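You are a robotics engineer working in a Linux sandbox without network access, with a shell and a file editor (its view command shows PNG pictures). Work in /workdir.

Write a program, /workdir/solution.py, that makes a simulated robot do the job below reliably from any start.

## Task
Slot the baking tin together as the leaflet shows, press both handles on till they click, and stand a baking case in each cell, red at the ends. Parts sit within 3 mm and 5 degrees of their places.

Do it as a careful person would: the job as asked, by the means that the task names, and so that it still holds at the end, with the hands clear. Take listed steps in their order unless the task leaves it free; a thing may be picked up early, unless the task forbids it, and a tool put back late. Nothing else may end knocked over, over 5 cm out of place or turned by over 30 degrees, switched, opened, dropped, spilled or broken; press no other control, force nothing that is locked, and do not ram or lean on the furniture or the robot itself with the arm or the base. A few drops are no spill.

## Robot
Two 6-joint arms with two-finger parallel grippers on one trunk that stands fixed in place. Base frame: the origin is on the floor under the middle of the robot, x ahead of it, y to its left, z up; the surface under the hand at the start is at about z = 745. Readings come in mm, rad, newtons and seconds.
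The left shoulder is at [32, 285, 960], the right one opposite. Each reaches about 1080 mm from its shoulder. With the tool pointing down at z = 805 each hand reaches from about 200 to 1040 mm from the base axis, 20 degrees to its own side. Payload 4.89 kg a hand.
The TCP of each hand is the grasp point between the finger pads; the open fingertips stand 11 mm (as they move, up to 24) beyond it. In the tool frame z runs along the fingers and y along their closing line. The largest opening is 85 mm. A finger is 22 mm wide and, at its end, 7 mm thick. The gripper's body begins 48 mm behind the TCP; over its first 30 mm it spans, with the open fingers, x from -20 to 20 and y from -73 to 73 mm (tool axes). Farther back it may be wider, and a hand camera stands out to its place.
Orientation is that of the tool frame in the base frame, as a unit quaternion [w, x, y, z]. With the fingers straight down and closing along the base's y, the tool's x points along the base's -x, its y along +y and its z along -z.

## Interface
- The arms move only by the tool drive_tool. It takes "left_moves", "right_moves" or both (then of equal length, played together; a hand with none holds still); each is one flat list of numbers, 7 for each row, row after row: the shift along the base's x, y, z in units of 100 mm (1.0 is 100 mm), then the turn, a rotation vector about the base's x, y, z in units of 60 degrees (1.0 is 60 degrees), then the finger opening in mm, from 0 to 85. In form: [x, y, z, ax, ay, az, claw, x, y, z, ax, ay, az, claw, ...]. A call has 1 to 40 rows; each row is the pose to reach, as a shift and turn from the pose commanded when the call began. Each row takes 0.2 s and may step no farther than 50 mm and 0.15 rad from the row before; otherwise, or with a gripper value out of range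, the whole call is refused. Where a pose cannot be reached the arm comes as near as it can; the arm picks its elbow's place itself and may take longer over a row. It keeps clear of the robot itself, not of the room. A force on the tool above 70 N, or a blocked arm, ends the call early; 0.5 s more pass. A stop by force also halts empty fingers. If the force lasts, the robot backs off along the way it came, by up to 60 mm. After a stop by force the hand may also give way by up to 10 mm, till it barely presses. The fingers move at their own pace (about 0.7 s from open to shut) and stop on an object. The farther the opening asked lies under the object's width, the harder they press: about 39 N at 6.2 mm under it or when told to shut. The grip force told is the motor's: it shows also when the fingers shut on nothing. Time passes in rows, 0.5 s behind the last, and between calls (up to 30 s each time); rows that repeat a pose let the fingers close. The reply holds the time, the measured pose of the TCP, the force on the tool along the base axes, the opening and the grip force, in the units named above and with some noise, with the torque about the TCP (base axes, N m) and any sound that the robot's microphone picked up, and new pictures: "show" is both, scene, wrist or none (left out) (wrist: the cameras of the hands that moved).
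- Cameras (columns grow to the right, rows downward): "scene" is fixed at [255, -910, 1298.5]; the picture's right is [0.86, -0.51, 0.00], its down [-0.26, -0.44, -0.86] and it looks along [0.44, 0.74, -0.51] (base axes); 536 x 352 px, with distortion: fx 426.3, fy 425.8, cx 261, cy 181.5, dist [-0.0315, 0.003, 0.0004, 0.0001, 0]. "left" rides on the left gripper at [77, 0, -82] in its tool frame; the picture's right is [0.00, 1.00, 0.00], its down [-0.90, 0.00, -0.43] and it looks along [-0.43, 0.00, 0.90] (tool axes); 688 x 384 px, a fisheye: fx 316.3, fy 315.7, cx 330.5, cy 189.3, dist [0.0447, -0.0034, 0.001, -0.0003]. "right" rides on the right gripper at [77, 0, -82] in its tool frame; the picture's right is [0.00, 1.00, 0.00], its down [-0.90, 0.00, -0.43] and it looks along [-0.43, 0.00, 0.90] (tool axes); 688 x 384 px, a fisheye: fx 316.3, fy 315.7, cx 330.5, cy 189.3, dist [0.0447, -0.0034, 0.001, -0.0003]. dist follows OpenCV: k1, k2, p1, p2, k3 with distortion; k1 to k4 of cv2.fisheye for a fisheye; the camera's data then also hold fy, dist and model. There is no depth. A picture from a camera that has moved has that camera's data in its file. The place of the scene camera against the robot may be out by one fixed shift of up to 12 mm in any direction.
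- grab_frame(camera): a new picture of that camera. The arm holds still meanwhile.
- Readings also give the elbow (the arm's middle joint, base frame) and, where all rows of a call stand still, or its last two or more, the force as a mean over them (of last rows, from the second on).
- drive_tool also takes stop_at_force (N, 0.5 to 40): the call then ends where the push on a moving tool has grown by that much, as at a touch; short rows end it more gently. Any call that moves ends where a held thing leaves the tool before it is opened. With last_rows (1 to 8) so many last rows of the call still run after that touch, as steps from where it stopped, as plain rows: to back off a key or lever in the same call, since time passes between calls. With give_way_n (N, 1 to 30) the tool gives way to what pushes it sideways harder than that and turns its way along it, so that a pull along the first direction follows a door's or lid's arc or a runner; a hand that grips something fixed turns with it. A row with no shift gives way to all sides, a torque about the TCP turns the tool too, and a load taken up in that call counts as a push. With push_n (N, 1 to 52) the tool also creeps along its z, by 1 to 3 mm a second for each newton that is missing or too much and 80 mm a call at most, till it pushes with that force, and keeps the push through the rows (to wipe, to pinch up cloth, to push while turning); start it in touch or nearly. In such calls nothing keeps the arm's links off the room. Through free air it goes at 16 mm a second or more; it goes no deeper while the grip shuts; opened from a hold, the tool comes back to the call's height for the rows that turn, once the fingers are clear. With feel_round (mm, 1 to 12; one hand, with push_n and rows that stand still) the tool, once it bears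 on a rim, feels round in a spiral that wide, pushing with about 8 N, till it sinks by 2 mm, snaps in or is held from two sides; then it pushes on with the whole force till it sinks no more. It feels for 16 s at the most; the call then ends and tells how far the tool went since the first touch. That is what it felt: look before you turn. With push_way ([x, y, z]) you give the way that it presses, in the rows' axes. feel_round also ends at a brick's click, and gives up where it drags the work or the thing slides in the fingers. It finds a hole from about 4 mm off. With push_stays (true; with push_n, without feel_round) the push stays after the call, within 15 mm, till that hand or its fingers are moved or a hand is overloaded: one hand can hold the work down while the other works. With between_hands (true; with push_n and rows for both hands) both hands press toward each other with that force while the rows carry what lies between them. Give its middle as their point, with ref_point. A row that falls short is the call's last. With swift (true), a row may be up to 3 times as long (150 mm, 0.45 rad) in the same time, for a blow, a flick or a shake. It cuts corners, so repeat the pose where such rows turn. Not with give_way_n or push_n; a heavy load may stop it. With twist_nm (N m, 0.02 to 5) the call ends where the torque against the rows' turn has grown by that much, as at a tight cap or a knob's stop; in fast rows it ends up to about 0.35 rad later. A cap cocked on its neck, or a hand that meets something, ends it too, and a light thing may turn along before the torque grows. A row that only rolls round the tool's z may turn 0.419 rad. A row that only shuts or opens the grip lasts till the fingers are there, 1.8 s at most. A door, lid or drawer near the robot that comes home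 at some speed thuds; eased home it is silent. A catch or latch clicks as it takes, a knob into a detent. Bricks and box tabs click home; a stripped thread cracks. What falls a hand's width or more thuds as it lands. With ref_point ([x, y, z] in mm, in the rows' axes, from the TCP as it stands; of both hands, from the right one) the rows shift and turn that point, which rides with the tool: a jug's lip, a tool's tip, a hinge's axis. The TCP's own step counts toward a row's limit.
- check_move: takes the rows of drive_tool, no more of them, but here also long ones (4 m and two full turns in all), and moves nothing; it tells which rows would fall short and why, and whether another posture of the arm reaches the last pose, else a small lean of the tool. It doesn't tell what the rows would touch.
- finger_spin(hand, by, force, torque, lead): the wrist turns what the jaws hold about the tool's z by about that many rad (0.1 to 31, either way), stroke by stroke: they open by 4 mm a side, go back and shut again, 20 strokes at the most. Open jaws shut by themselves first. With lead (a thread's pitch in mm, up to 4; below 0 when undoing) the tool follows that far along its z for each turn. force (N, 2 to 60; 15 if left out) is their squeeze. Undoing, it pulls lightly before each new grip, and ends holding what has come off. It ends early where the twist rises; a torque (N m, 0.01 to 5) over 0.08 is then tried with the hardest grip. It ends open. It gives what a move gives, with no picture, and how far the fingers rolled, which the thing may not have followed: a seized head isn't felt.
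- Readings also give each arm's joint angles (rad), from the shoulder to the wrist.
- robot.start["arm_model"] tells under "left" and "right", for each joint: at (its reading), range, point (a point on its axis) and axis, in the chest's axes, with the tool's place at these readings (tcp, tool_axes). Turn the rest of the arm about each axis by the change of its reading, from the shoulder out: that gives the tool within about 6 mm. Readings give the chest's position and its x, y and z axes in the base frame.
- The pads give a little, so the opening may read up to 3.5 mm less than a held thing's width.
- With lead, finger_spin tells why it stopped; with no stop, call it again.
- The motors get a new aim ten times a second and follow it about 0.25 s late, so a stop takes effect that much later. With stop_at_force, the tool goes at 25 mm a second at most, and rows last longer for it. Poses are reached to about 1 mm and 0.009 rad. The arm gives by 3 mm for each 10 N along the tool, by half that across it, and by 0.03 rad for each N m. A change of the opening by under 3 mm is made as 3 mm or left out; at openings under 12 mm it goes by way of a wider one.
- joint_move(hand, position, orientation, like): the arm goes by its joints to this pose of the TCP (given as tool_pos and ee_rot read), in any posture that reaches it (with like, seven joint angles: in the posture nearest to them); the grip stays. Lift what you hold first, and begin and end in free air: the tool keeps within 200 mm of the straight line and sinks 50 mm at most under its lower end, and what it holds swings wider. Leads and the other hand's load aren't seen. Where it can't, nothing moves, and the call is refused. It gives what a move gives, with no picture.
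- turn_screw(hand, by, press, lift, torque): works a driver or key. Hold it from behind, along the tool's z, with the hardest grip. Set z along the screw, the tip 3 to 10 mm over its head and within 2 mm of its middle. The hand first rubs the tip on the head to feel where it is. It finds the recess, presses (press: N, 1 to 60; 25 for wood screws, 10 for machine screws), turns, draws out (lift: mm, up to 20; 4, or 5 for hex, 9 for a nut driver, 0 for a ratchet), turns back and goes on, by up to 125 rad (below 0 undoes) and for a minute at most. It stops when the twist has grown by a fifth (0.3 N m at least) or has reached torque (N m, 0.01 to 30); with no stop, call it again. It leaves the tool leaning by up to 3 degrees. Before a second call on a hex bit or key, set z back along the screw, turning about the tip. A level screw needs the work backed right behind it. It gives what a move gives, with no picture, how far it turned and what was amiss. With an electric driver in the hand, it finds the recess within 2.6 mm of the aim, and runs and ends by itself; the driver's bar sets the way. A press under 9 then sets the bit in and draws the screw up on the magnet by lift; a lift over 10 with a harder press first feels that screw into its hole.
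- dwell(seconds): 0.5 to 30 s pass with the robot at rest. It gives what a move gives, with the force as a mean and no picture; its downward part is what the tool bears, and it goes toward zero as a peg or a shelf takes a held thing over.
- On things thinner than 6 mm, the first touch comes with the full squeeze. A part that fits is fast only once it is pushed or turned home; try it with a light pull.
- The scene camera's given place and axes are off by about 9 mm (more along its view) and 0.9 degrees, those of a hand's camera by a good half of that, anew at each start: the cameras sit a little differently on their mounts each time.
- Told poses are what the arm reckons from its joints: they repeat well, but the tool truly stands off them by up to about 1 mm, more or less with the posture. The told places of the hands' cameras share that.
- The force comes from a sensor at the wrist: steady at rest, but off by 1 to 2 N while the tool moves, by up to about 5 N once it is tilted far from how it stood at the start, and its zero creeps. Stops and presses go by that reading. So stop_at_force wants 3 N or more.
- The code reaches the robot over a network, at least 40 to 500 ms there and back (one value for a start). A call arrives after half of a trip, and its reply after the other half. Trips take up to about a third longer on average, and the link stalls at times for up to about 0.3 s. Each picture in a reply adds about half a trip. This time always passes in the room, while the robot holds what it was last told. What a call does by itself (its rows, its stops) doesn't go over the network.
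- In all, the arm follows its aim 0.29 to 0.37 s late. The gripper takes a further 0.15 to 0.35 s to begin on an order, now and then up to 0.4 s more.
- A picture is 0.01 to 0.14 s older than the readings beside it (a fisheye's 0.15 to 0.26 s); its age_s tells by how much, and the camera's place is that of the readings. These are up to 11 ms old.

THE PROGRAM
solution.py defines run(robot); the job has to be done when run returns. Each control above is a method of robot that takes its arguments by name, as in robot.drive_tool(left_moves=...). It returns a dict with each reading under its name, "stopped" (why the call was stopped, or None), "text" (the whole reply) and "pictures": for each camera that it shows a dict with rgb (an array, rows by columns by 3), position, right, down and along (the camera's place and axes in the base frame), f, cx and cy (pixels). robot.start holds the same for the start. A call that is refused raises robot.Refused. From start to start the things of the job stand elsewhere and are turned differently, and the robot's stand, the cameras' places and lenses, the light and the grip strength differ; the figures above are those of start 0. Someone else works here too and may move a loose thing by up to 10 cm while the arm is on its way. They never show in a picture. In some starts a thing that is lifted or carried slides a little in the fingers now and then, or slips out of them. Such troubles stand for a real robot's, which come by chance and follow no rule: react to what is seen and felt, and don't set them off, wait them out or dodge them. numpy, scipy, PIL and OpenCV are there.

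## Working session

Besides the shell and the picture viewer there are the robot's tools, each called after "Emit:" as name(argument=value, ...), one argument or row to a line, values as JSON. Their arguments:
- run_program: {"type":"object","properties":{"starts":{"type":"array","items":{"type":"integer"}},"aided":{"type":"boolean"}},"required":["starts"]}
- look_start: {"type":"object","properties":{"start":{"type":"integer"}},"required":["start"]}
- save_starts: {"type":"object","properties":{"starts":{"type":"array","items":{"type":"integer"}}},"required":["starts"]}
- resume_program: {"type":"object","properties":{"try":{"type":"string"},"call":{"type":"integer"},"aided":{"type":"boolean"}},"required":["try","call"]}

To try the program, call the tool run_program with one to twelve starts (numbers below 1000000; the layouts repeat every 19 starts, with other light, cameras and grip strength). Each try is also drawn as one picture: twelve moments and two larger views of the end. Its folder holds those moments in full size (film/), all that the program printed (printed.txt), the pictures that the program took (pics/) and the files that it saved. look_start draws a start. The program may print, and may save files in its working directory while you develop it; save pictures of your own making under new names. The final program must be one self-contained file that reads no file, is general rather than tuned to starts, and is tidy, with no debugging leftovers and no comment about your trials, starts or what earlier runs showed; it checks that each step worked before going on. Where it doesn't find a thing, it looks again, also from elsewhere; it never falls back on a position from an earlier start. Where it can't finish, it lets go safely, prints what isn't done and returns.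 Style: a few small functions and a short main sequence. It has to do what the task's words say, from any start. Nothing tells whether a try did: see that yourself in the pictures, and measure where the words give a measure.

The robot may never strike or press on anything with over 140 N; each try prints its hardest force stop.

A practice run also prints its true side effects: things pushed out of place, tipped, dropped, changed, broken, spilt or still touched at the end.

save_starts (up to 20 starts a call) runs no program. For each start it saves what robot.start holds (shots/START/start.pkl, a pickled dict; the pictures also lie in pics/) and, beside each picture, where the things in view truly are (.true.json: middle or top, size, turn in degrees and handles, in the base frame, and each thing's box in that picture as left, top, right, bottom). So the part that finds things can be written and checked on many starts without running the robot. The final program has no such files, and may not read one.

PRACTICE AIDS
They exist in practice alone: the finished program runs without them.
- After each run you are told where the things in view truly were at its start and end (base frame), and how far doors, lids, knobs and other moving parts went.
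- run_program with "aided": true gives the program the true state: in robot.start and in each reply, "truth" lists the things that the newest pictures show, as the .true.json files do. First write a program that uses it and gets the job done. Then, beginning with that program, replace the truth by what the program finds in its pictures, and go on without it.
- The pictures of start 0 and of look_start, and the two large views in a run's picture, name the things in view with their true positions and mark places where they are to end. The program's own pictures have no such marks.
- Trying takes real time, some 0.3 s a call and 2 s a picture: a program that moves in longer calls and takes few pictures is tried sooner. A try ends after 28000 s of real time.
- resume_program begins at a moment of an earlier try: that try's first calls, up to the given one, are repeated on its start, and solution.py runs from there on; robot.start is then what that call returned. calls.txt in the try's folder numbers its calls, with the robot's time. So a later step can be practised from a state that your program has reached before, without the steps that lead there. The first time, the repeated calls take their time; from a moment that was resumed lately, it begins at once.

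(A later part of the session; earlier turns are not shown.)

```bash
cd /workdir; cat src/c_vision.py src/c_vision2.py
```

```text
# ---------------------------------------------------------------- pictures

def sample(image, pixels, how=cv2.INTER_LINEAR):
    """The image's values at any array of pixel places; zero outside of it."""
    flat = pixels.reshape(-1, 2).astype(np.float32)
    padded = np.resize(flat, (len(flat) // 1000 + 1, 1000, 2))
    values = cv2.remap(image, padded, None, how).reshape(-1, *image.shape[2:])
    return values[:len(flat)].reshape(pixels.shape[:-1] + image.shape[2:])


def hidden(eye, points, boxes, margin=0.3):
    """Which points lie behind or inside one of the boxes, shrunk by the margin."""
    rays = (points - eye)[:, None] + 1e-9
    a, b = (boxes[:, 0] + margin - eye) / rays, (boxes[:, 1] - margin - eye) / rays
    enter, leave = np.minimum(a, b).max(2), np.maximum(a, b).min(2)
    return ((enter < leave) & (enter < 1) & (leave > 0)).any(1)


def fingertip(gap):
    """How far the fingertips stand beyond the TCP at this opening."""
    return np.interp(gap, (0, 20, 40, 60, 85), (24, 23.7, 22, 18.5, 11))


def gripper_boxes(gap):
    """Blocks that cover the fingers and their links, in the tool frame."""
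    tip, inner = fingertip(gap), gap / 2
    one = np.array([[(-11, inner, tip - 45), (11, inner + 8, tip)],
                    [(-11, inner, tip - 45), (11, inner + 13.3, tip - 6.5)],
                    [(-14, inner - 4, tip - 60), (14, inner + 30, tip - 42)],
                    [(-20, max(inner - 22, 0), -90), (20, inner + 32, tip - 55)]])
    return np.concatenate([one, moved_boxes(one, np.diag([1, -1, 1, 1]))])


class View:
    """A picture from a hand camera at tool @ camera; the gripper is masked out if its opening is given."""

    def __init__(self, picture, tool, camera, gap, white):
        self.picture, self.tool, self.pose, self.gap, self.white = picture, tool, tool @ camera, gap, white
        tone = cv2.GaussianBlur(np.log(picture["rgb"].astype(np.float32) + 20), (0, 0), 0.6)
        tone = 2 * tone - tone.mean(2, keepdims=True)
        self.slopes = [cv2.Scharr(tone, -1, dx, 1 - dx) / 32 for dx in (1, 0)]
        self.clear = self.clear_mask()
        self.tinted = self.clear * (cv2.blur(picture["rgb"][..., 1], (3, 3)) < 240)    # not washed out by glare
        self.maps = {}

    def pixels(self, local):
        """Fisheye projection of points in the camera's frame."""
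        p = self.picture
        radius = np.hypot(local[..., 0], local[..., 1]) + 1e-9
        angle = np.minimum(np.arctan2(radius, local[..., 2]), 1.5)
        scale = angle * np.polyval([*p["dist"][::-1], 1], angle * angle) / radius
        return local[..., :2] * scale[..., None] * (p["f"], p["fy"]) + (p["cx"], p["cy"])

    def project(self, points):
        return self.pixels(carry(inv(self.pose), points))

    def clear_mask(self):
        """1 where the picture shows the room, 0 on the gripper and beyond the lens's circle."""
        mask = (cv2.blur(self.picture["rgb"].max(2), (5, 5)) > 4).astype(np.float32)
        mask[:, 60:-60] = 1
        for low, high in () if self.gap is None else gripper_boxes(self.gap):
            points = carry(self.tool, grid(*np.linspace(low, high, 4).T))
            cv2.fillConvexPoly(mask, cv2.convexHull(self.project(points).astype(np.int32)), 0)
        return cv2.erode(mask, np.ones((7, 7)), borderValue=0)

    def tints(self):
        """Log red over green and green over blue, less those of grey, and log brightness."""
        tone = np.log(cv2.GaussianBlur(self.picture["rgb"].astype(np.float32), (0, 0), 1) + 4)
        return tone[..., 0] - tone[..., 1] - self.white[0], tone[..., 1] - tone[..., 2] - self.white[1], tone[..., 1]

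    def colour(self, name):
        """How well each pixel matches a named colour, from 0 to 1."""
        if name not in self.maps:
            rg, gb, light = self.tints()
            margins = {"wood": (rg + gb - 0.18, rg + 0.02),
                       "grey": (0.22 - rg, 0.22 - gb, rg + 0.12, light - 3.0),
                       "black": (0.12 - rg, 0.12 - gb, (5.0 - light) / 4),
                       "gold": (gb - 0.36, gb - rg - 0.12),
                       "red": (rg - gb - 0.3, rg - 0.4),
                       "cream": (gb - 0.06, 0.19 - rg, gb - rg + 0.02, 0.36 - gb, light - 3.5)}[name]
            self.maps[name] = np.clip(0.5 + np.min(margins, 0) / 0.08, 0, 1) * self.tinted
        return self.maps[name]

    def without(self, model, pose):
        """The same picture with the edges of a known thing wiped out."""
        wiped, mask = copy(self), np.ones_like(self.clear)
        edges = self.visible_edges(model, pose)
        ends = self.project(carry(pose, edges[:, :1] + edges[:, 1:2] * [[-1.5], [1.5]]))
        cv2.polylines(mask, list(np.rint(ends).astype(np.int32)), False, 0, 3)
        wiped.slopes, wiped.maps = [slope * mask[..., None] for slope in self.slopes], {}
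        return wiped

    def visible_edges(self, model, pose):
        eye = carry(inv(pose), self.pose[:3, 3])
        edges = model.edges[in_sight(model.edges, eye[None])[0]]
        return edges[edges[:, 6].any(1) | ~hidden(eye, edges[:, 0], model.boxes)]

    def edge_field(self, blur):
        """Edge strength times the cosine and sine of twice the edge normal's angle, spread by blur pixels."""
        if blur not in self.maps:
            gx, gy = self.slopes
            field = np.dstack([(gx * gx - gy * gy).mean(2), 2 * (gx * gy).mean(2)])
            field *= (self.clear / ((gx * gx + gy * gy).mean(2) + 0.05 ** 2))[..., None]
            field = cv2.GaussianBlur(field, (0, 0), blur) * max(1, blur / 1.5)
            self.maps[blur] = field / np.maximum(1, norm(field, axis=2, keepdims=True))
        return self.maps[blur]


# ---------------------------------------------------------------- fitting a model to pictures

FLAT, UPRIGHT, FREE = [0, 1, 5], [0, 1, 2, 5], [0, 1, 2, 3, 4, 5]
COARSE, FINE = (5, 5, 3, 3, 3, 1.5, 1.5, 1, 1), (3, 3, 1.5, 1, 1)    # blurs in pixels
RANDOM = np.random.default_rng(0)


def reach_of(model):
    """How far the model's points move for a unit of each of a step's six numbers."""
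    return np.r_[np.ones(3), np.full(3, norm(model.edges[:, 0], axis=1).mean())]


def in_sight(edges, eyes):
    """For each eye, which edges face it."""
    normals = edges[:, 2:].transpose(1, 2, 0)
    front = eyes @ normals >= (normals * edges[:, 0].T).sum(1, keepdims=True)
    return front[:2].any(0) & front[2:].all(0)


def rate(views, model, poses, blur):
    """For each pose, how well the model's edges and colour agree with the pictures, from 0 to 1."""
    edges = model.edges[RANDOM.permutation(len(model.edges))[:240]]
    total = weight = 0
    for view in views:
        local = inv(view.pose) @ poses
        axes, origin = local[:, :3, :3].transpose(0, 2, 1), local[:, None, :3, 3]
        eye = -(axes @ local[:, :3, 3:])[..., 0]
        at = view.pixels(edges[:, 0] @ axes + origin)
        dx, dy = np.moveaxis(view.pixels((edges[:, 0] + edges[:, 1]) @ axes + origin) - at, -1, 0)
        field = sample(view.edge_field(blur), at)
        match = (field[..., 0] * (dy * dy - dx * dx) - field[..., 1] * 2 * dx * dy) / (dx * dx + dy * dy + 1e-6)
        seen = in_sight(edges, eye) * sample(view.clear, at)
        inside = view.pixels(model.body @ axes + origin)
        colour = sample(view.colour(model.colour), inside).sum(1) / (sample(view.tinted, inside).sum(1) + 1)
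        total += (match * seen).sum(1) * 0.7 + colour * seen.sum(1) * 0.3
        weight += seen.sum(1)
    return total / (weight + 20)


def search(views, model, seeds, free, blurs, width=30):
    """Climb from so many of the best seeds while the edges are sharpened; the poses found, best first."""
    def rated(poses, blur):
        return np.concatenate([rate(views, model, poses[i:i + 500], blur) for i in range(0, len(poses), 500)])

    poses = np.asarray(seeds)
    scores, spread = rated(poses, blurs[0]), np.isin(range(6), free) / reach_of(model)
    for count, blur in zip(np.geomspace(width, 8, len(blurs)).astype(int), blurs):
        poses = poses[np.argsort(-scores)[:count]]
        steps = RANDOM.normal(0, 0.7 * blur, (len(poses), max(400 // len(poses), 14), 6)) * spread
        steps[:, 0] = 0
        trials = nudged(np.repeat(poses, steps.shape[1], 0), steps.reshape(-1, 6))
        scores = rated(trials, blur).reshape(len(poses), -1)
        poses = trials.reshape(len(poses), -1, 4, 4)[np.arange(len(poses)), scores.argmax(1)]
        scores = scores.max(1)
    return poses[np.argsort(-scores)]


def edge_offsets(view, model, pose, span, screens):
    """For the model's edge samples in sight: how far along its normal the nearest edge in the
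    picture lies (pixels), that edge's weight, and how each of a step's numbers moves the sample."""
    edges = view.visible_edges(model, pose)
    points = carry(pose, edges[:, 0])
    at = view.project(points)
    along = view.project(carry(pose, edges[:, 0] + edges[:, 1])) - at
    keep = (sample(view.clear, at) > 0.9) & (norm(along, axis=1) > 0.2)
    keep &= sample(view.tinted, at[:, None] + grid((-2, 2), (-2, 2))).any(1)
    for frame, boxes in screens:
        keep &= ~hidden(carry(inv(frame), view.pose[:3, 3]), carry(inv(frame), points), boxes, -1.0)
    points, at, along = points[keep], at[keep], along[keep] / norm(along[keep], axis=1, keepdims=True)
    normal = along[:, ::-1] * (1, -1)
    ticks = np.arange(-span - 1, span + 1.1, 0.5)
    strip = (at[:, None] + ticks[:, None] * normal[:, None])[None] + np.multiply.outer((-1, 0, 1), along)[:, :, None]
    gx, gy = (sample(slope, strip, cv2.INTER_CUBIC).mean(0) for slope in view.slopes)
    across = norm(gx * normal[:, None, :1] + gy * normal[:, None, 1:], axis=2)
    askew = norm(gx * along[:, None, :1] + gy * along[:, None, 1:], axis=2)
    before, mid, after = across[:, :-2], across[:, 1:-1], across[:, 2:]
    offsets = ticks[1:-1] + 0.25 * (before - after) / np.minimum(before - 2 * mid + after, -1e-9)
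    strength = np.maximum(mid - askew[:, 1:-1], 0) ** 2
    weights = (mid >= before) & (mid > after)
    weights = weights * strength / (strength + 0.05 ** 2)
    best = (np.arange(len(at)), (weights / (1 + (2 * offsets / span) ** 2)).argmax(1))
    moves = np.stack([((view.project(points + axis) - at) * normal).sum(1) for axis in np.eye(3)], 1)
    return np.clip(offsets[best], -span, span), weights[best], np.c_[moves, np.cross(points - pose[:3, 3], moves)]


def refine(views, model, pose, free, screens=()):
    """Fit the pose to a fraction of a pixel; also gives the share of the edges in sight that were found."""
    damping = np.diag(0.05 * reach_of(model)[free] ** 2)
    for span in (4, 3, 2, 2):
        offsets, weights, moves = map(np.concatenate, zip(*(edge_offsets(v, model, pose, span, screens) for v in views)))
        moves, step = moves[:, free], np.zeros(6)
        for _ in range(6):
            misses = offsets - moves @ step[free]
            trust = weights / (1 + (misses / (0.3 * span)) ** 2) ** 2
            step[free] = np.linalg.solve(moves.T * trust @ moves + damping, moves.T @ (trust * offsets))
        pose = nudged(pose, step)
    return pose, (weights * (abs(misses) < 1)).sum() / (len(weights) + 10)


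# ---------------------------------------------------------------- finding things on the table

TABLE, BOARD, CELL = 745.0, 10.0, 3.0
PLAN = np.stack(np.meshgrid(np.arange(240, 930, CELL), np.arange(-720, 720, CELL), indexing="ij"), -1)


def edge_plan(views, height):
    """A map of the edges that all views agree on at that height; a value's phase is twice the edge's heading."""
    points = np.dstack([PLAN, np.full(PLAN.shape[:2], height)])
    total = weight = 0
    for view in views:
        at = view.project(points)
        ahead = np.gradient(at, axis=0) @ (1, 1j)
        seen = sample(view.clear, at) * abs(ahead) ** 2
        total += seen * -(sample(view.edge_field(1), at) @ (1, -1j)) * (ahead / abs(ahead)) ** 2
        weight += seen
    return total / (weight + 1)


def footprints(plan, size, count, z):
    """The places and headings where the outline of a rectangle best fits the map, as (score, pose)."""
    half = np.divide(size, 2)
    radius = int(norm(half + 15) / CELL) + 1
    ticks = np.arange(-radius, radius + 1) * CELL
    best, angles = np.zeros(plan.shape), np.zeros(plan.shape)
    for angle in np.arange(-90, 90, min(10, 400 / size[0])):
        beyond = abs(grid(ticks, ticks) @ turn("z", angle)[:2, :2]) - half
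        sides = np.exp(-beyond[:, ::-1] ** 2 / 8) * np.select([beyond < 0, beyond < 15], [1, -0.4])
        kernel = (sides @ (1, -1)).reshape(len(ticks), -1) / sides.clip(0).sum()
        match = cv2.filter2D((plan * np.exp(-2j * np.radians(angle))).real, -1, kernel, borderType=cv2.BORDER_CONSTANT)
        angles[match > best] = angle
        best = np.maximum(best, match)
    found = []
    for _ in range(count):
        index = np.unravel_index(best.argmax(), best.shape)
        found.append((best[index], shift(*PLAN[index], z) @ turn("z", angles[index])))
        best[(abs((PLAN - PLAN[index]) @ found[-1][1][:2, :2]) < np.maximum(half, 12)).all(2)] = 0
    return found


def fit(views, model, seeds, free, screens=(), blurs=COARSE, width=30):
    """The best pose near the seeds, and the share of its edges that were found."""
    fits = [refine(views, model, pose, free, screens) for pose in search(views, model, seeds, free, blurs, width)[:3]]
    poses, shares = map(np.array, zip(*fits))
    return fits[np.argmax(shares + 2 * rate(views, model, poses, 1))]


def fitted_camera(views, base_poses, fingers_seen):
    """The camera's place on the tool, and the base's pose, that best explain several views."""
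    points, pads = BASE.edges[::25, 0], FINGERS.edges[::8, 0]
    seen = [view.project(carry(pose, points)) for view, pose in zip(views, base_poses)]
    first, pads_at = inv(views[0].tool) @ views[0].pose, views[0].pixels(carry(fingers_seen, pads))

    def poses(x):
        return nudged(first, x[:6]), nudged(upright(base_poses[0]), np.r_[x[6:9], 0, 0, x[9]])

    def misses(x):
        camera, base = poses(x)
        rows = [view.pixels(carry(inv(view.tool @ camera) @ base, points)) - at for view, at in zip(views, seen)]
        return np.r_[np.ravel(rows), 2 * np.ravel(views[0].pixels(carry(inv(camera), pads)) - pads_at)]

    result = least_squares(misses, np.zeros(10), loss="soft_l1", x_scale="jac")
    return *poses(result.x), np.median(abs(result.fun))


def nearest(views, model, pose, count=4):
    """The views that show most of the model."""
    points = carry(pose, model.body)
    shown = [sample(v.clear, v.project(points)).mean() / norm(v.pose[:3, 3] - pose[:3, 3]) ** 2 for v in views]
    return [views[i] for i in np.argsort(shown)[::-1][:count] if shown[i] > 0] or views[:1]


def resting(model, rest):
    """The model turned by rest, set down on z = 0 round the origin; also its footprint and that outline's height."""
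    edges = moved_edges(model.edges, rest)
    low, high = edges[:, 0].min(0), edges[:, 0].max(0)
    rim = (edges[:, 2:4, 2].max(1) > 0.9) & (abs(edges[:, 1, 2]) < 0.2) & ~edges[:, 6].any(1)
    return shift(*(-(low + high)[:2] / 2), -low[2]) @ rest, (high - low)[:2], np.median(edges[rim, 0, 2]) - low[2]


def share_of(views, colour, points):
    """How many of the points show that colour."""
    at = [view.project(points) for view in views]
    shown = sum(sample(view.colour(colour), pixels).sum() for view, pixels in zip(views, at))
    return shown / (sum(sample(view.tinted, pixels).sum() for view, pixels in zip(views, at)) + 1)


def loose_fit(views, model, seeds, screens=(), may_tip=True):
    """The pose near the seeds and how sure it is; the part counts as tipped only if that fits clearly better."""
    pose, share = fit(views, model, seeds, UPRIGHT, screens)
    tipped = fit(views, model, seeds, FREE, screens) if may_tip else (pose, share)
    if tipped[1] > share + (0.06 if model in PLATES else 0.02):
        pose, share = tipped
    return pose, share * min(1, share_of(views, model.colour, carry(pose, model.body)) + 0.35)


def find(views, model, rests, heights, count):
    """Where the views show the model resting in one of these ways at one of these heights, as (pose, share)."""
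    found = []
    for rest in rests:
        rest, size, rim = resting(model, rest)
        for _, spot in (item for z in heights for item in footprints(edge_plan(views, z + rim), size, count, z)):
            seeds = [spot @ twin @ rest for twin in twins(model)]
            near = nearest(views, model, seeds[0])
            around = carry(spot, grid((-1, 0, 1), (-1, 0, 1), [0]) * np.r_[size / 2 + 35, 0])
            if share_of(near, model.colour, carry(seeds[0], model.body)) > 0.3 and share_of(near, "wood", around) > 0.5:
                found.append(loose_fit(near, model, seeds, may_tip=model in (HANDLE, *CASES)))
    return sorted(found, key=lambda item: -item[1])


def turned_over(model, pose):
    """Seeds round the pose for the ways up that are easily taken for one another."""
    centre = shift(*model.boxes[0].mean(0))
    turns = [turn("x", angle) for angle in ((0, 180) if model in PLATES else (0, 90, 180, 270))]
    turns += [turn("y", angle) for angle in (90, 270) if model in CASES]
    return [pose @ centre @ shift(x) @ way @ inv(centre) for way in turns for x in range(-18, 19, 6)]


def scattered(model, point, count=40000):
    """Random poses in which a dropped part may have come to rest round a point of the table."""
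    angles = RANDOM.normal(0, (28, 14, 0), (count, 3)) * (RANDOM.random((count, 1)) < 0.6)
    angles += np.c_[RANDOM.choice((0, 90), count), np.zeros(count), RANDOM.uniform(0, 360, count)]
    poses = np.tile(np.eye(4), (count, 1, 1))
    poses[:, :3, :3] = Rotation.from_euler("xyz", angles, degrees=True).as_matrix()
    corners = grid(*model.boxes[0].T) @ poses[:, :3, :3].transpose(0, 2, 1)
    lifts = RANDOM.random(count) * RANDOM.choice((14, 14, 58), count) - corners[..., 2].min(1)
    poses[:, :3, 3] = point + np.c_[RANDOM.normal(0, 55, (count, 2)) - corners.mean(1)[:, :2], lifts]
    return poses


def find_fallen(views, model, point, screens):
    """Where the views show the model in any pose round the point, as (pose, share), best first."""
    found = []
    for _ in range(4):
        pose, share = fit(views, model, scattered(model, point), FREE, screens, (5, 5) + COARSE, 400)
        pose, share = fit(views, model, turned_over(model, pose), FREE, screens, FINE)
        colour = share_of(views, model.colour, carry(pose, model.body))
        away = norm(middle(model, pose)[:2] - point[:2])
        note("  fallen", ps(pose), middle(model, pose), share, colour, away)
        if share > 0.36 and colour > 0.45 and away < 150 and lowest(model, pose) > point[2] - 5:
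            found.append((pose, share - away / 1000))
        views = [view.without(model, pose) for view in views]
    return sorted(found, key=lambda item: -item[1])
```

```bash
cd /workdir; cat src/d_hands.py src/e_bench.py
```

```text
# ---------------------------------------------------------------- the hands

DOWN = turn("y", 180)
OPEN = 85.0
CLEAR = 88.0    # nothing that is worked with stands this high over the table
ARM, WRIST = 810.0, (100.0, 133.0, 245.0)    # the arm's usable length; the wrist's offsets ahead, aside and to the TCP


def pointing(yaw=0.0, tilt=0.0):
    """The tool's orientation: fingers down, tipped away from the camera's side by tilt, turned by yaw."""
    return turn("z", yaw) @ turn("y", -tilt) @ DOWN


def swing_of(tool):
    """The rotation vector that tips the fingers from straight down to the tool's direction."""
    axis = np.cross((0, 0, -1), tool[:3, 2])
    return axis / (norm(axis) + 1e-12) * np.arctan2(norm(axis), -tool[2, 2])


def yaw_of(tool):
    """How far the tool is turned from having its camera on the robot's side."""
    return heading(nudged(tool, np.r_[0, 0, 0, -swing_of(tool)]) @ DOWN)


class Hand:
    """One arm with its gripper and camera. Both hands share one dict of the latest readings."""

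    def __init__(self, robot, side, readings):
        self.robot, self.side, self.readings = robot, side, readings
        self.sign, self.claw, self.white = 1 if side == "left" else -1, OPEN, (-0.04, 0.0)
        picture = robot.start["pictures"][side]
        told = shift(*picture["position"])
        told[:3, :3] = Rotation.from_matrix(np.c_[picture["right"], picture["down"], picture["along"]]).as_matrix()
        self.aim, self.camera = self.pose, inv(self.pose) @ told
        self.shoulder = carry(shift(*readings["chest position"]), robot.start["arm_model"][side]["point"][0])
        self.load = self.held = None    # the part in the fingers and its pose there
        self.refuge = None    # the tool's pose for putting that part down, if it is not held from its top
        self.sounds = ""

    @property
    def pose(self):
        pose = shift(*self.readings[self.side + "_tool_pos"])
        pose[:3, :3] = Rotation.from_quat(np.roll(self.readings[self.side + "_ee_rot"], -1)).as_matrix()
        return pose

    @property
    def gap(self):
        return self.readings[self.side + "_finger_gap"]

    @property
    def holding(self):
        return self.gap > self.claw + 1.3 and self.readings[self.side + "_gripper_force"] > 2

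    def stretch(self, tool):
        """The arm's heading for that pose of the tool, and how far the pose lies beyond its reach (below 0: within)."""
        x, y, z = carry(tool, (0, 0, -WRIST[2])) - self.shoulder
        out = np.sqrt(max(x * x + y * y - WRIST[1] ** 2, 1))
        ahead = np.arctan2(y, x) + self.sign * np.arctan2(WRIST[1], out)
        pitch = np.arctan2(tool[:2, 2] @ (np.cos(ahead), np.sin(ahead)), -tool[2, 2])
        return ahead, out - WRIST[0] * np.cos(pitch) - np.sqrt(ARM ** 2 - (z - WRIST[0] * np.sin(pitch)) ** 2)

    def within_reach(self, tool):
        ahead, excess = self.stretch(tool)
        return shift(*-max(excess, 0) * np.array([np.cos(ahead), np.sin(ahead)])) @ tool

    def strain(self, point):
        """How unfit the arm is for work at that point; 0 if it reaches there with ease."""
        excess = self.stretch(shift(*point[:2], point[2] + 90) @ DOWN)[1]
        return max(excess + 35, 0) + 10 * max(excess + 10, 0)

    def path(self, start, end, pace):
        """Evenly spaced poses up to end, kept within reach, that turn the wrist the way round that its joint allows."""
        ends = []
        for tool in (start, end):
            ahead = self.stretch(tool)[0]
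            yaw = ahead + (np.radians(yaw_of(tool)) - ahead + np.pi) % (2 * np.pi) - np.pi
            ends.append(np.r_[tool[:3, 3], swing_of(tool), yaw])
        moved, swung, turned = map(norm, np.split(ends[1] - ends[0], (3, 6)))
        count = int(max((moved + 250 * swung) / pace, (swung + turned) / min(0.14, pace / 150))) + 1
        rows = np.linspace(*ends, count + 1)[1:]
        return [self.within_reach(nudged(pointing(np.degrees(row[6])), row[:6])) for row in rows]

    def drive(self, poses, **options):
        """Play the poses as rows and keep track of the pose commanded; gives the reason for a stop, if any."""
        for first in range(0, len(poses), 40):
            part = poses[first:first + 40]
            steps = [step_between(self.aim, pose) / np.repeat((100, np.pi / 3), 3) for pose in part]
            options[self.side + "_moves"] = [float(value) for step in steps for value in (*step, self.claw)]
            try:
                reply = self.robot.drive_tool(**options)
            except self.robot.Refused as refusal:
                raise Trouble(str(refusal)) from None
            self.readings.update(reply)
            self.sounds += reply.get("heard") or ""
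            stopped, miss = reply["stopped"], step_between(part[-1], self.pose)
            arrived = not stopped and "out of reach" not in reply["text"]
            self.aim = nudged(part[-1], miss / 5 * (norm(miss[:3]) < 2)) if arrived else self.pose
            if self.load and (not self.holding or "left the tool" in (stopped or "")):
                lost, self.load = self.load, None
                raise Trouble(f"the {lost.name} slipped out of the fingers", self.pose @ self.held)
            if not arrived:
                return stopped
        return None

    def go(self, *targets, pace=40.0):
        """Move through free air and come to rest."""
        poses = [self.aim]
        for target in targets:
            poses += self.path(poses[-1], target, pace)
        stopped = self.drive(poses[1:] + poses[-1:] * 2)
        if stopped:
            raise Trouble(stopped)

    def travel(self, target, height):
        """Go up to at least that height, across and down to the target."""
        ends = [self.aim.copy(), target.copy()]
        for end in ends:
            end[2, 3] = max(end[2, 3], height)
        self.go(*ends, target, pace=30.0 if self.load else 40.0)

    def arrive(self, target, height):
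        """Travel to the target and make sure of being there."""
        for over in (height, 0):
            self.travel(target, over)
            miss = step_between(target, self.pose)
            if norm(miss[:3]) < 2 and norm(miss[3:]) < 0.03:
                return
            self.aim = self.pose
        raise Trouble(f"the {self.side} hand cannot reach {target[:3, 3].round()}")

    def feel(self, target, force, pace=2.0):
        """Creep towards the target until the tool meets that force; gives the distance left."""
        self.drive(self.path(self.aim, target, pace), stop_at_force=force)
        return norm(step_between(self.pose, target)[:3])

    def grip(self, claw):
        self.claw, self.load = claw, None
        self.drive([self.aim] * 3)

    def screens(self):
        """What the hand's load hides from the camera."""
        return [(self.pose @ self.held, self.load.boxes)] if self.load else []

    def picture(self):
        picture = self.robot.grab_frame(camera=self.side)["pictures"][self.side]
        return View(picture, self.pose, self.camera, self.gap, self.white)

    def look(self, point, distance, yaw, tilt, height):
        """A picture with the point in its middle, or as near to that as the arm reaches."""
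        tool = pointing(yaw, tilt)
        lens = tool @ self.camera
        self.travel(shift(*(point - lens[:3, 3] - distance * lens[:3, 2])) @ tool, height)
        return self.picture()

    def look_round(self, point, twist=0):
        """Pictures of the point from four sides."""
        self.claw = OPEN
        return [self.look(point, distance, yaw + twist, tilt, 0)
                for distance, yaw, tilt in ((310, 0, 15), (290, 80, -5), (330, 0, -25), (290, -80, -5))]

    def withdraw(self, height):
        """Draw the tool back along its fingers and then up, until it is at that height."""
        if self.aim[2, 3] < height - 1:
            back = self.aim @ shift(z=-min(30, height - self.aim[2, 3]))
            self.go(back, shift(z=height - back[2, 3]) @ back, pace=10)

    def park(self):
        home = shift(430, 560 * self.sign, 1040) @ DOWN
        if norm(step_between(home, self.pose)) > 5:
            self.go(self.aim @ shift(z=-60), pace=15)
            self.arrive(home, 1000)
# ---------------------------------------------------------------- what stands where

def facing(yaw, period=180):
    """The equivalent heading nearest to straight ahead."""
    return (yaw + period / 2) % period - period / 2


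def overview(hand):
    """Pictures of this hand's half of the table."""
    hand.claw, tool, views = OPEN, pointing(-90 * hand.sign, -20), []
    for x, y in ((650, 500), (520, 380), (660, 250), (520, 120), (660, -20)):
        hand.travel(shift(*((x, y * hand.sign, 1150) - (tool @ hand.camera)[:3, 3])) @ tool, 1040)
        views.append(hand.picture())
    return views


def calibrate(hand):
    """Find how the camera sits on the tool, from the fingers and from views round the tin's base; gives the base's pose."""
    for attempt in range(3):
        found = find(overview(hand), BASE, [np.eye(4)], [TABLE], 6)
        if not found or found[0][1] < 0.42:
            continue
        base, camera = found[0][0], hand.camera
        views = hand.look_round(carry(base, (0, 0, 13)))
        poses = [fit([view], BASE, [upright(base)], UPRIGHT)[0] for view in views]
        seeds = [shift(*offset) for offset in grid(*[range(-12, 13, 4)] * 3)]
        for _ in range(2):
            fingers, _ = fit([View(v.picture, np.eye(4), camera, None, v.white) for v in views], FINGERS, seeds, FREE)
            poses = [refine([view], BASE, pose, FREE)[0] for view, pose in zip(views, poses)]
            camera, base, miss = fitted_camera(views, poses, inv(camera) @ fingers)
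            views = [View(v.picture, v.tool, camera, v.gap, v.white) for v in views]
            poses, seeds = [base] * len(views), [np.eye(4)]
        shares = [refine([view], BASE, base, FLAT)[1] for view in views]
        note("calibrated", hand.side, ps(base), miss, np.array(shares))
        if miss < 0.5 and min(shares) > 0.4:
            tints = np.concatenate([sample(np.dstack((*v.tints(), v.clear)), v.project(carry(base, BASE.body))) for v in views])
            hand.camera, hand.white = camera, hand.white + np.median(tints[(tints[:, 2] < 5.45) & (tints[:, 3] > 0.9), :2], 0)
            return base
    raise Trouble("the tin's base was not found")


def seeds_at(model, pose):
    """Poses from which to start fitting a part that was seen roughly there."""
    if model in PLATES:
        return [pose @ shift(x) for x in (-8, 0, 8)]
    axes = pose[:2, :3] if model in CASES else pose[:2, :1]
    x, y = axes[:, norm(axes, axis=0).argmax()]
    spot = shift(*middle(model, pose)) @ turn("z", np.degrees(np.arctan2(y, x)))
    tips = [turn("x", angle) @ shift(*-model.boxes[0].mean(0)) for angle in (0, 22, 88)]
    offsets = grid((-7, 0, 7), (-7, 0, 7), (-7, 0, 7))
    return [pose] + [spot @ shift(*offset) @ twin @ tip for offset in offsets for twin in twins(model) for tip in tips]


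def overlap(one, other):
    """Whether two sightings, each (model, pose), take up the same room."""
    return any((abs(carry(inv(a[1]), middle(*b)) - a[0].boxes[0].mean(0)) < np.ptp(a[0].boxes[0], axis=0) / 2 + 7).all()
               for a, b in ((one, other), (other, one)))


class Bench:
    """The hands, the tin as built so far, and where loose parts were seen."""

    def __init__(self, robot):
        readings = dict(robot.start)
        self.hands = [Hand(robot, side, readings) for side in ("left", "right")]
        self.busy, self.pose = self.hands[0], shift(z=TABLE)
        self.built = {}    # the steps that are done
        self.loose = []    # sightings of parts, each (model, pose)
        self.trail = []    # the poses in which a part that got away was last known
        self.astray = []    # the pose of a case that was just seen to stand off its place
        self.failed = []    # the tool's poses at the grasps that failed on the present part
        self.rack = self.slot = None    # the poses of the rack, and of the slot that the last plate came from

    def set_up(self):
        first, second = (calibrate(self.use(hand)) for hand in self.hands)
        self.pose = shift(z=(first[2, 3] - second[2, 3]) / 2) @ second
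        level = self.table + BOARD
        for attempt in range(3):
            self.rack = None
            for _, self.rack in footprints(edge_plan(self.survey(PLATES), level), RACK, 3, level):
                racked = [seen for seen in self.loose if self.racked(*seen)]
                if len(racked) > 4:
                    self.slot, self.loose = racked[0][1], racked
                    note("rack", ps(self.rack), len(racked))
                    return
        raise Trouble("the rack of plates was not found")

    @property
    def table(self):
        return self.pose[2, 3]

    @property
    def tin(self):
        return reduce(lambda model, step: joined(model, *step), self.built.values(), BASE)

    def other(self, hand):
        return self.hands[hand is self.hands[0]]

    def use(self, hand):
        self.other(hand).park()
        self.busy = hand
        return hand

    def hand_for(self, part, place):
        """The hand on the part's side, unless the other reaches the part and its place much more easily."""
        points = part[:3, 3], (self.pose @ place)[:3, 3]
        return self.use(min(self.hands, key=lambda hand: norm(points[0] - hand.shoulder) + 4 * max(map(hand.strain, points))))

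    def covers(self, point):
        return (abs(carry(inv(self.pose), point)[:2]) < (136, 78)).all()

    def racked(self, model, pose):
        """Whether this is a plate that stands in a slot of the rack."""
        return model in PLATES and lean(pose) < 6 and (abs(carry(inv(self.rack), pose[:3, 3])) < (RACK[0] / 2, 35, 7)).all()

    def spare(self):
        """A spot on the rack's bare board, and which way from there the tin lies."""
        side = np.sign(self.pose[1, 3] - self.rack[1, 3])
        return self.rack @ shift(-80, 88 * side), side

    def settled(self, model, pose):
        """The pose made to rest truly on what the part nearly rests on."""
        levels = self.table + np.array([SEAT] if self.covers(middle(model, pose)) else [0, BOARD])
        rested = upright(pose) if lean(pose) < (5 if model in CASES else 3) else pose
        drop = min(lowest(model, rested) - levels, key=abs)
        return shift(z=-drop) @ rested if abs(drop) < (5 if model in CASES else 3 * (rested is not pose)) else pose

    def height(self, hand):
        """The TCP's height at which the hand and its load pass over everything."""
        points = carry(hand.held, hand.load.edges[:, 0]) if hand.load else np.zeros((1, 3))
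        return self.table + CLEAR + max(24, points[:, 2].max(), -(points @ hand.aim[2, :3]).min())

    def survey(self, models, lying=False):
        """Look over the whole table for these kinds of parts; the sightings are kept, likeliest first; gives the views."""
        views = [view for hand in self.hands for view in overview(self.use(hand))]
        found, self.loose = [], []
        for model in models:
            ways = 2 if lying else 1
            rests, lifts = [np.eye(4), turn("x", 86 if model in CASES else 90)][:ways], np.array([BOARD, 0][:ways])
            bonus = 0.1 * (model in (LONG_WALL, LONG_DIVIDER))    # a short plate also fits on a piece of a long one
            found += [(share + bonus, model, pose) for pose, share in find(views, model, rests, self.table + lifts, 20)
                      if share > 0.42 and self.may_lie(model, pose)]
        centre = np.median([pose[:3, 3] for share, _, pose in found if share > 0.6] or [self.pose[:3, 3]], 0)
        for share, model, pose in sorted(found, key=lambda item: norm(item[2][:3, 3] - centre) / 1000 - item[0]):
            if not any(overlap((model, pose), seen) for seen in self.loose):
                self.loose.append((model, pose))
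                note("  seen", model.name, ps(pose), share)
        return views

    def may_lie(self, model, pose):
        """Whether a part could rest like that on the table or a board; pale ones are not sought back at the leaflet."""
        steady = lean(pose) < 35 or abs(lean(pose) - 88) < 16
        near = self.rack is None or abs(middle(model, pose)[0] - self.rack[0, 3]) < (330 if model in (RED_CASE, HANDLE) else 205)
        return steady and near and -5 < lowest(model, pose) - self.table < 28 and not self.covers(middle(model, pose))

    def close_views(self, hand, model, pose):
        """A picture from either side of a part."""
        hand.claw = OPEN
        yaw = 0 if model in CASES else facing(heading(pose))
        spot = shift(*middle(model, pose)) @ turn("z", yaw)
        return [hand.look(carry(spot, (0, y, 0)), 235, yaw, 0, self.height(hand)) for y in (-45, 45)]

    def inspect(self, hand, model, pose):
        """Look closely at a sighting and its neighbours; gives the true poses of the parts of that kind."""
        views = self.close_views(hand, model, pose)
        close = [seen for seen in self.loose if seen[1] is pose
                 or model not in PLATES and norm(middle(*seen) - middle(model, pose)) < 100]
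        self.loose = [seen for seen in self.loose if not any(seen is other for other in close)]
        found = []
        for kind, rough in close:
            exact, share = loose_fit(views, kind, seeds_at(kind, rough))
            note("  close", kind.name, ps(exact), share)
            if share > 0.5 and self.may_lie(kind, exact) and not any(overlap((kind, exact), seen) for seen in found):
                found.append((kind, exact))
        self.loose = found + [seen for seen in self.loose if not any(overlap(seen, other) for other in found)]
        return [exact for kind, exact in found if kind is model]

    def retrace(self, hand, model, twist):
        """Look from all sides where a part got away; gives its pose in a list, which is empty if it is not seen."""
        point, tin = np.r_[middle(model, self.trail[-1])[:2], self.table], self.tin
        views = [view.without(tin, self.pose) for view in hand.look_round(point + (0, 0, 20), twist)]
        screens = [(self.pose, tin.boxes)]
        for known in self.trail:
            pose, share = loose_fit(views, model, [known], screens)
            note("  trail", ps(pose), share)
            centre = middle(model, pose)
            if share > 0.55 and norm(centre - middle(model, known)) < 15 and norm((centre - point)[:2]) < 30:
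                return [pose]
        return [pose for pose, _ in find_fallen(views, model, point, screens)
                if not any(norm(middle(*seen) - middle(model, pose)) < 20 for seen in self.loose)][:1]

    def obstacles(self, pose):
        """Points on everything known, save the part at that pose."""
        things = [seen for seen in self.loose if seen[1] is not pose] + [(self.tin, self.pose)]
        table = (*pose[:2, 3], self.table) + grid(range(-160, 161, 12), range(-160, 161, 12), [-3])
        return np.concatenate([carry(at, model.edges[:, 0]) for model, at in things]
                              + [table, carry(self.rack, RACK_TOPS), carry(self.pose, FLOOR_TOP)])

    def watch_tin(self, hand, stand):
        """Measure the tin's pose from the tool pose stand (in the tin's frame), following it if it has been moved."""
        tin = self.tin
        for attempt in range(4):
            hand.travel(self.pose @ stand, self.height(hand))
            view, before = hand.picture(), self.pose
            seeds = [before, search([view], tin, [before], FLAT, (3, 1.5, 1))[0]]
            self.pose, share = max((refine([view], tin, seed, FLAT, hand.screens()) for seed in seeds), key=lambda f: f[1])
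            note("  tin", ps(self.pose), share)
            if share < 0.45:
                views = [hand.look(before[:3, 3] + (-30, y, 0), 380, 0, 0, self.height(hand)) for y in (-50, 50)]
                steps = grid(range(-120, 121, 8), range(-120, 121, 8), [0], [0], [0], np.radians(range(-60, 61, 4)))
                self.pose, share = fit(views, tin, nudged(before, steps), FLAT, hand.screens())
                note("  tin sought", ps(self.pose), share)
                self.pose = self.pose if share > 0.4 else before
            elif norm(self.pose[:3, 3] - before[:3, 3]) < 10:
                return
        raise Trouble("the tin was not found")
```

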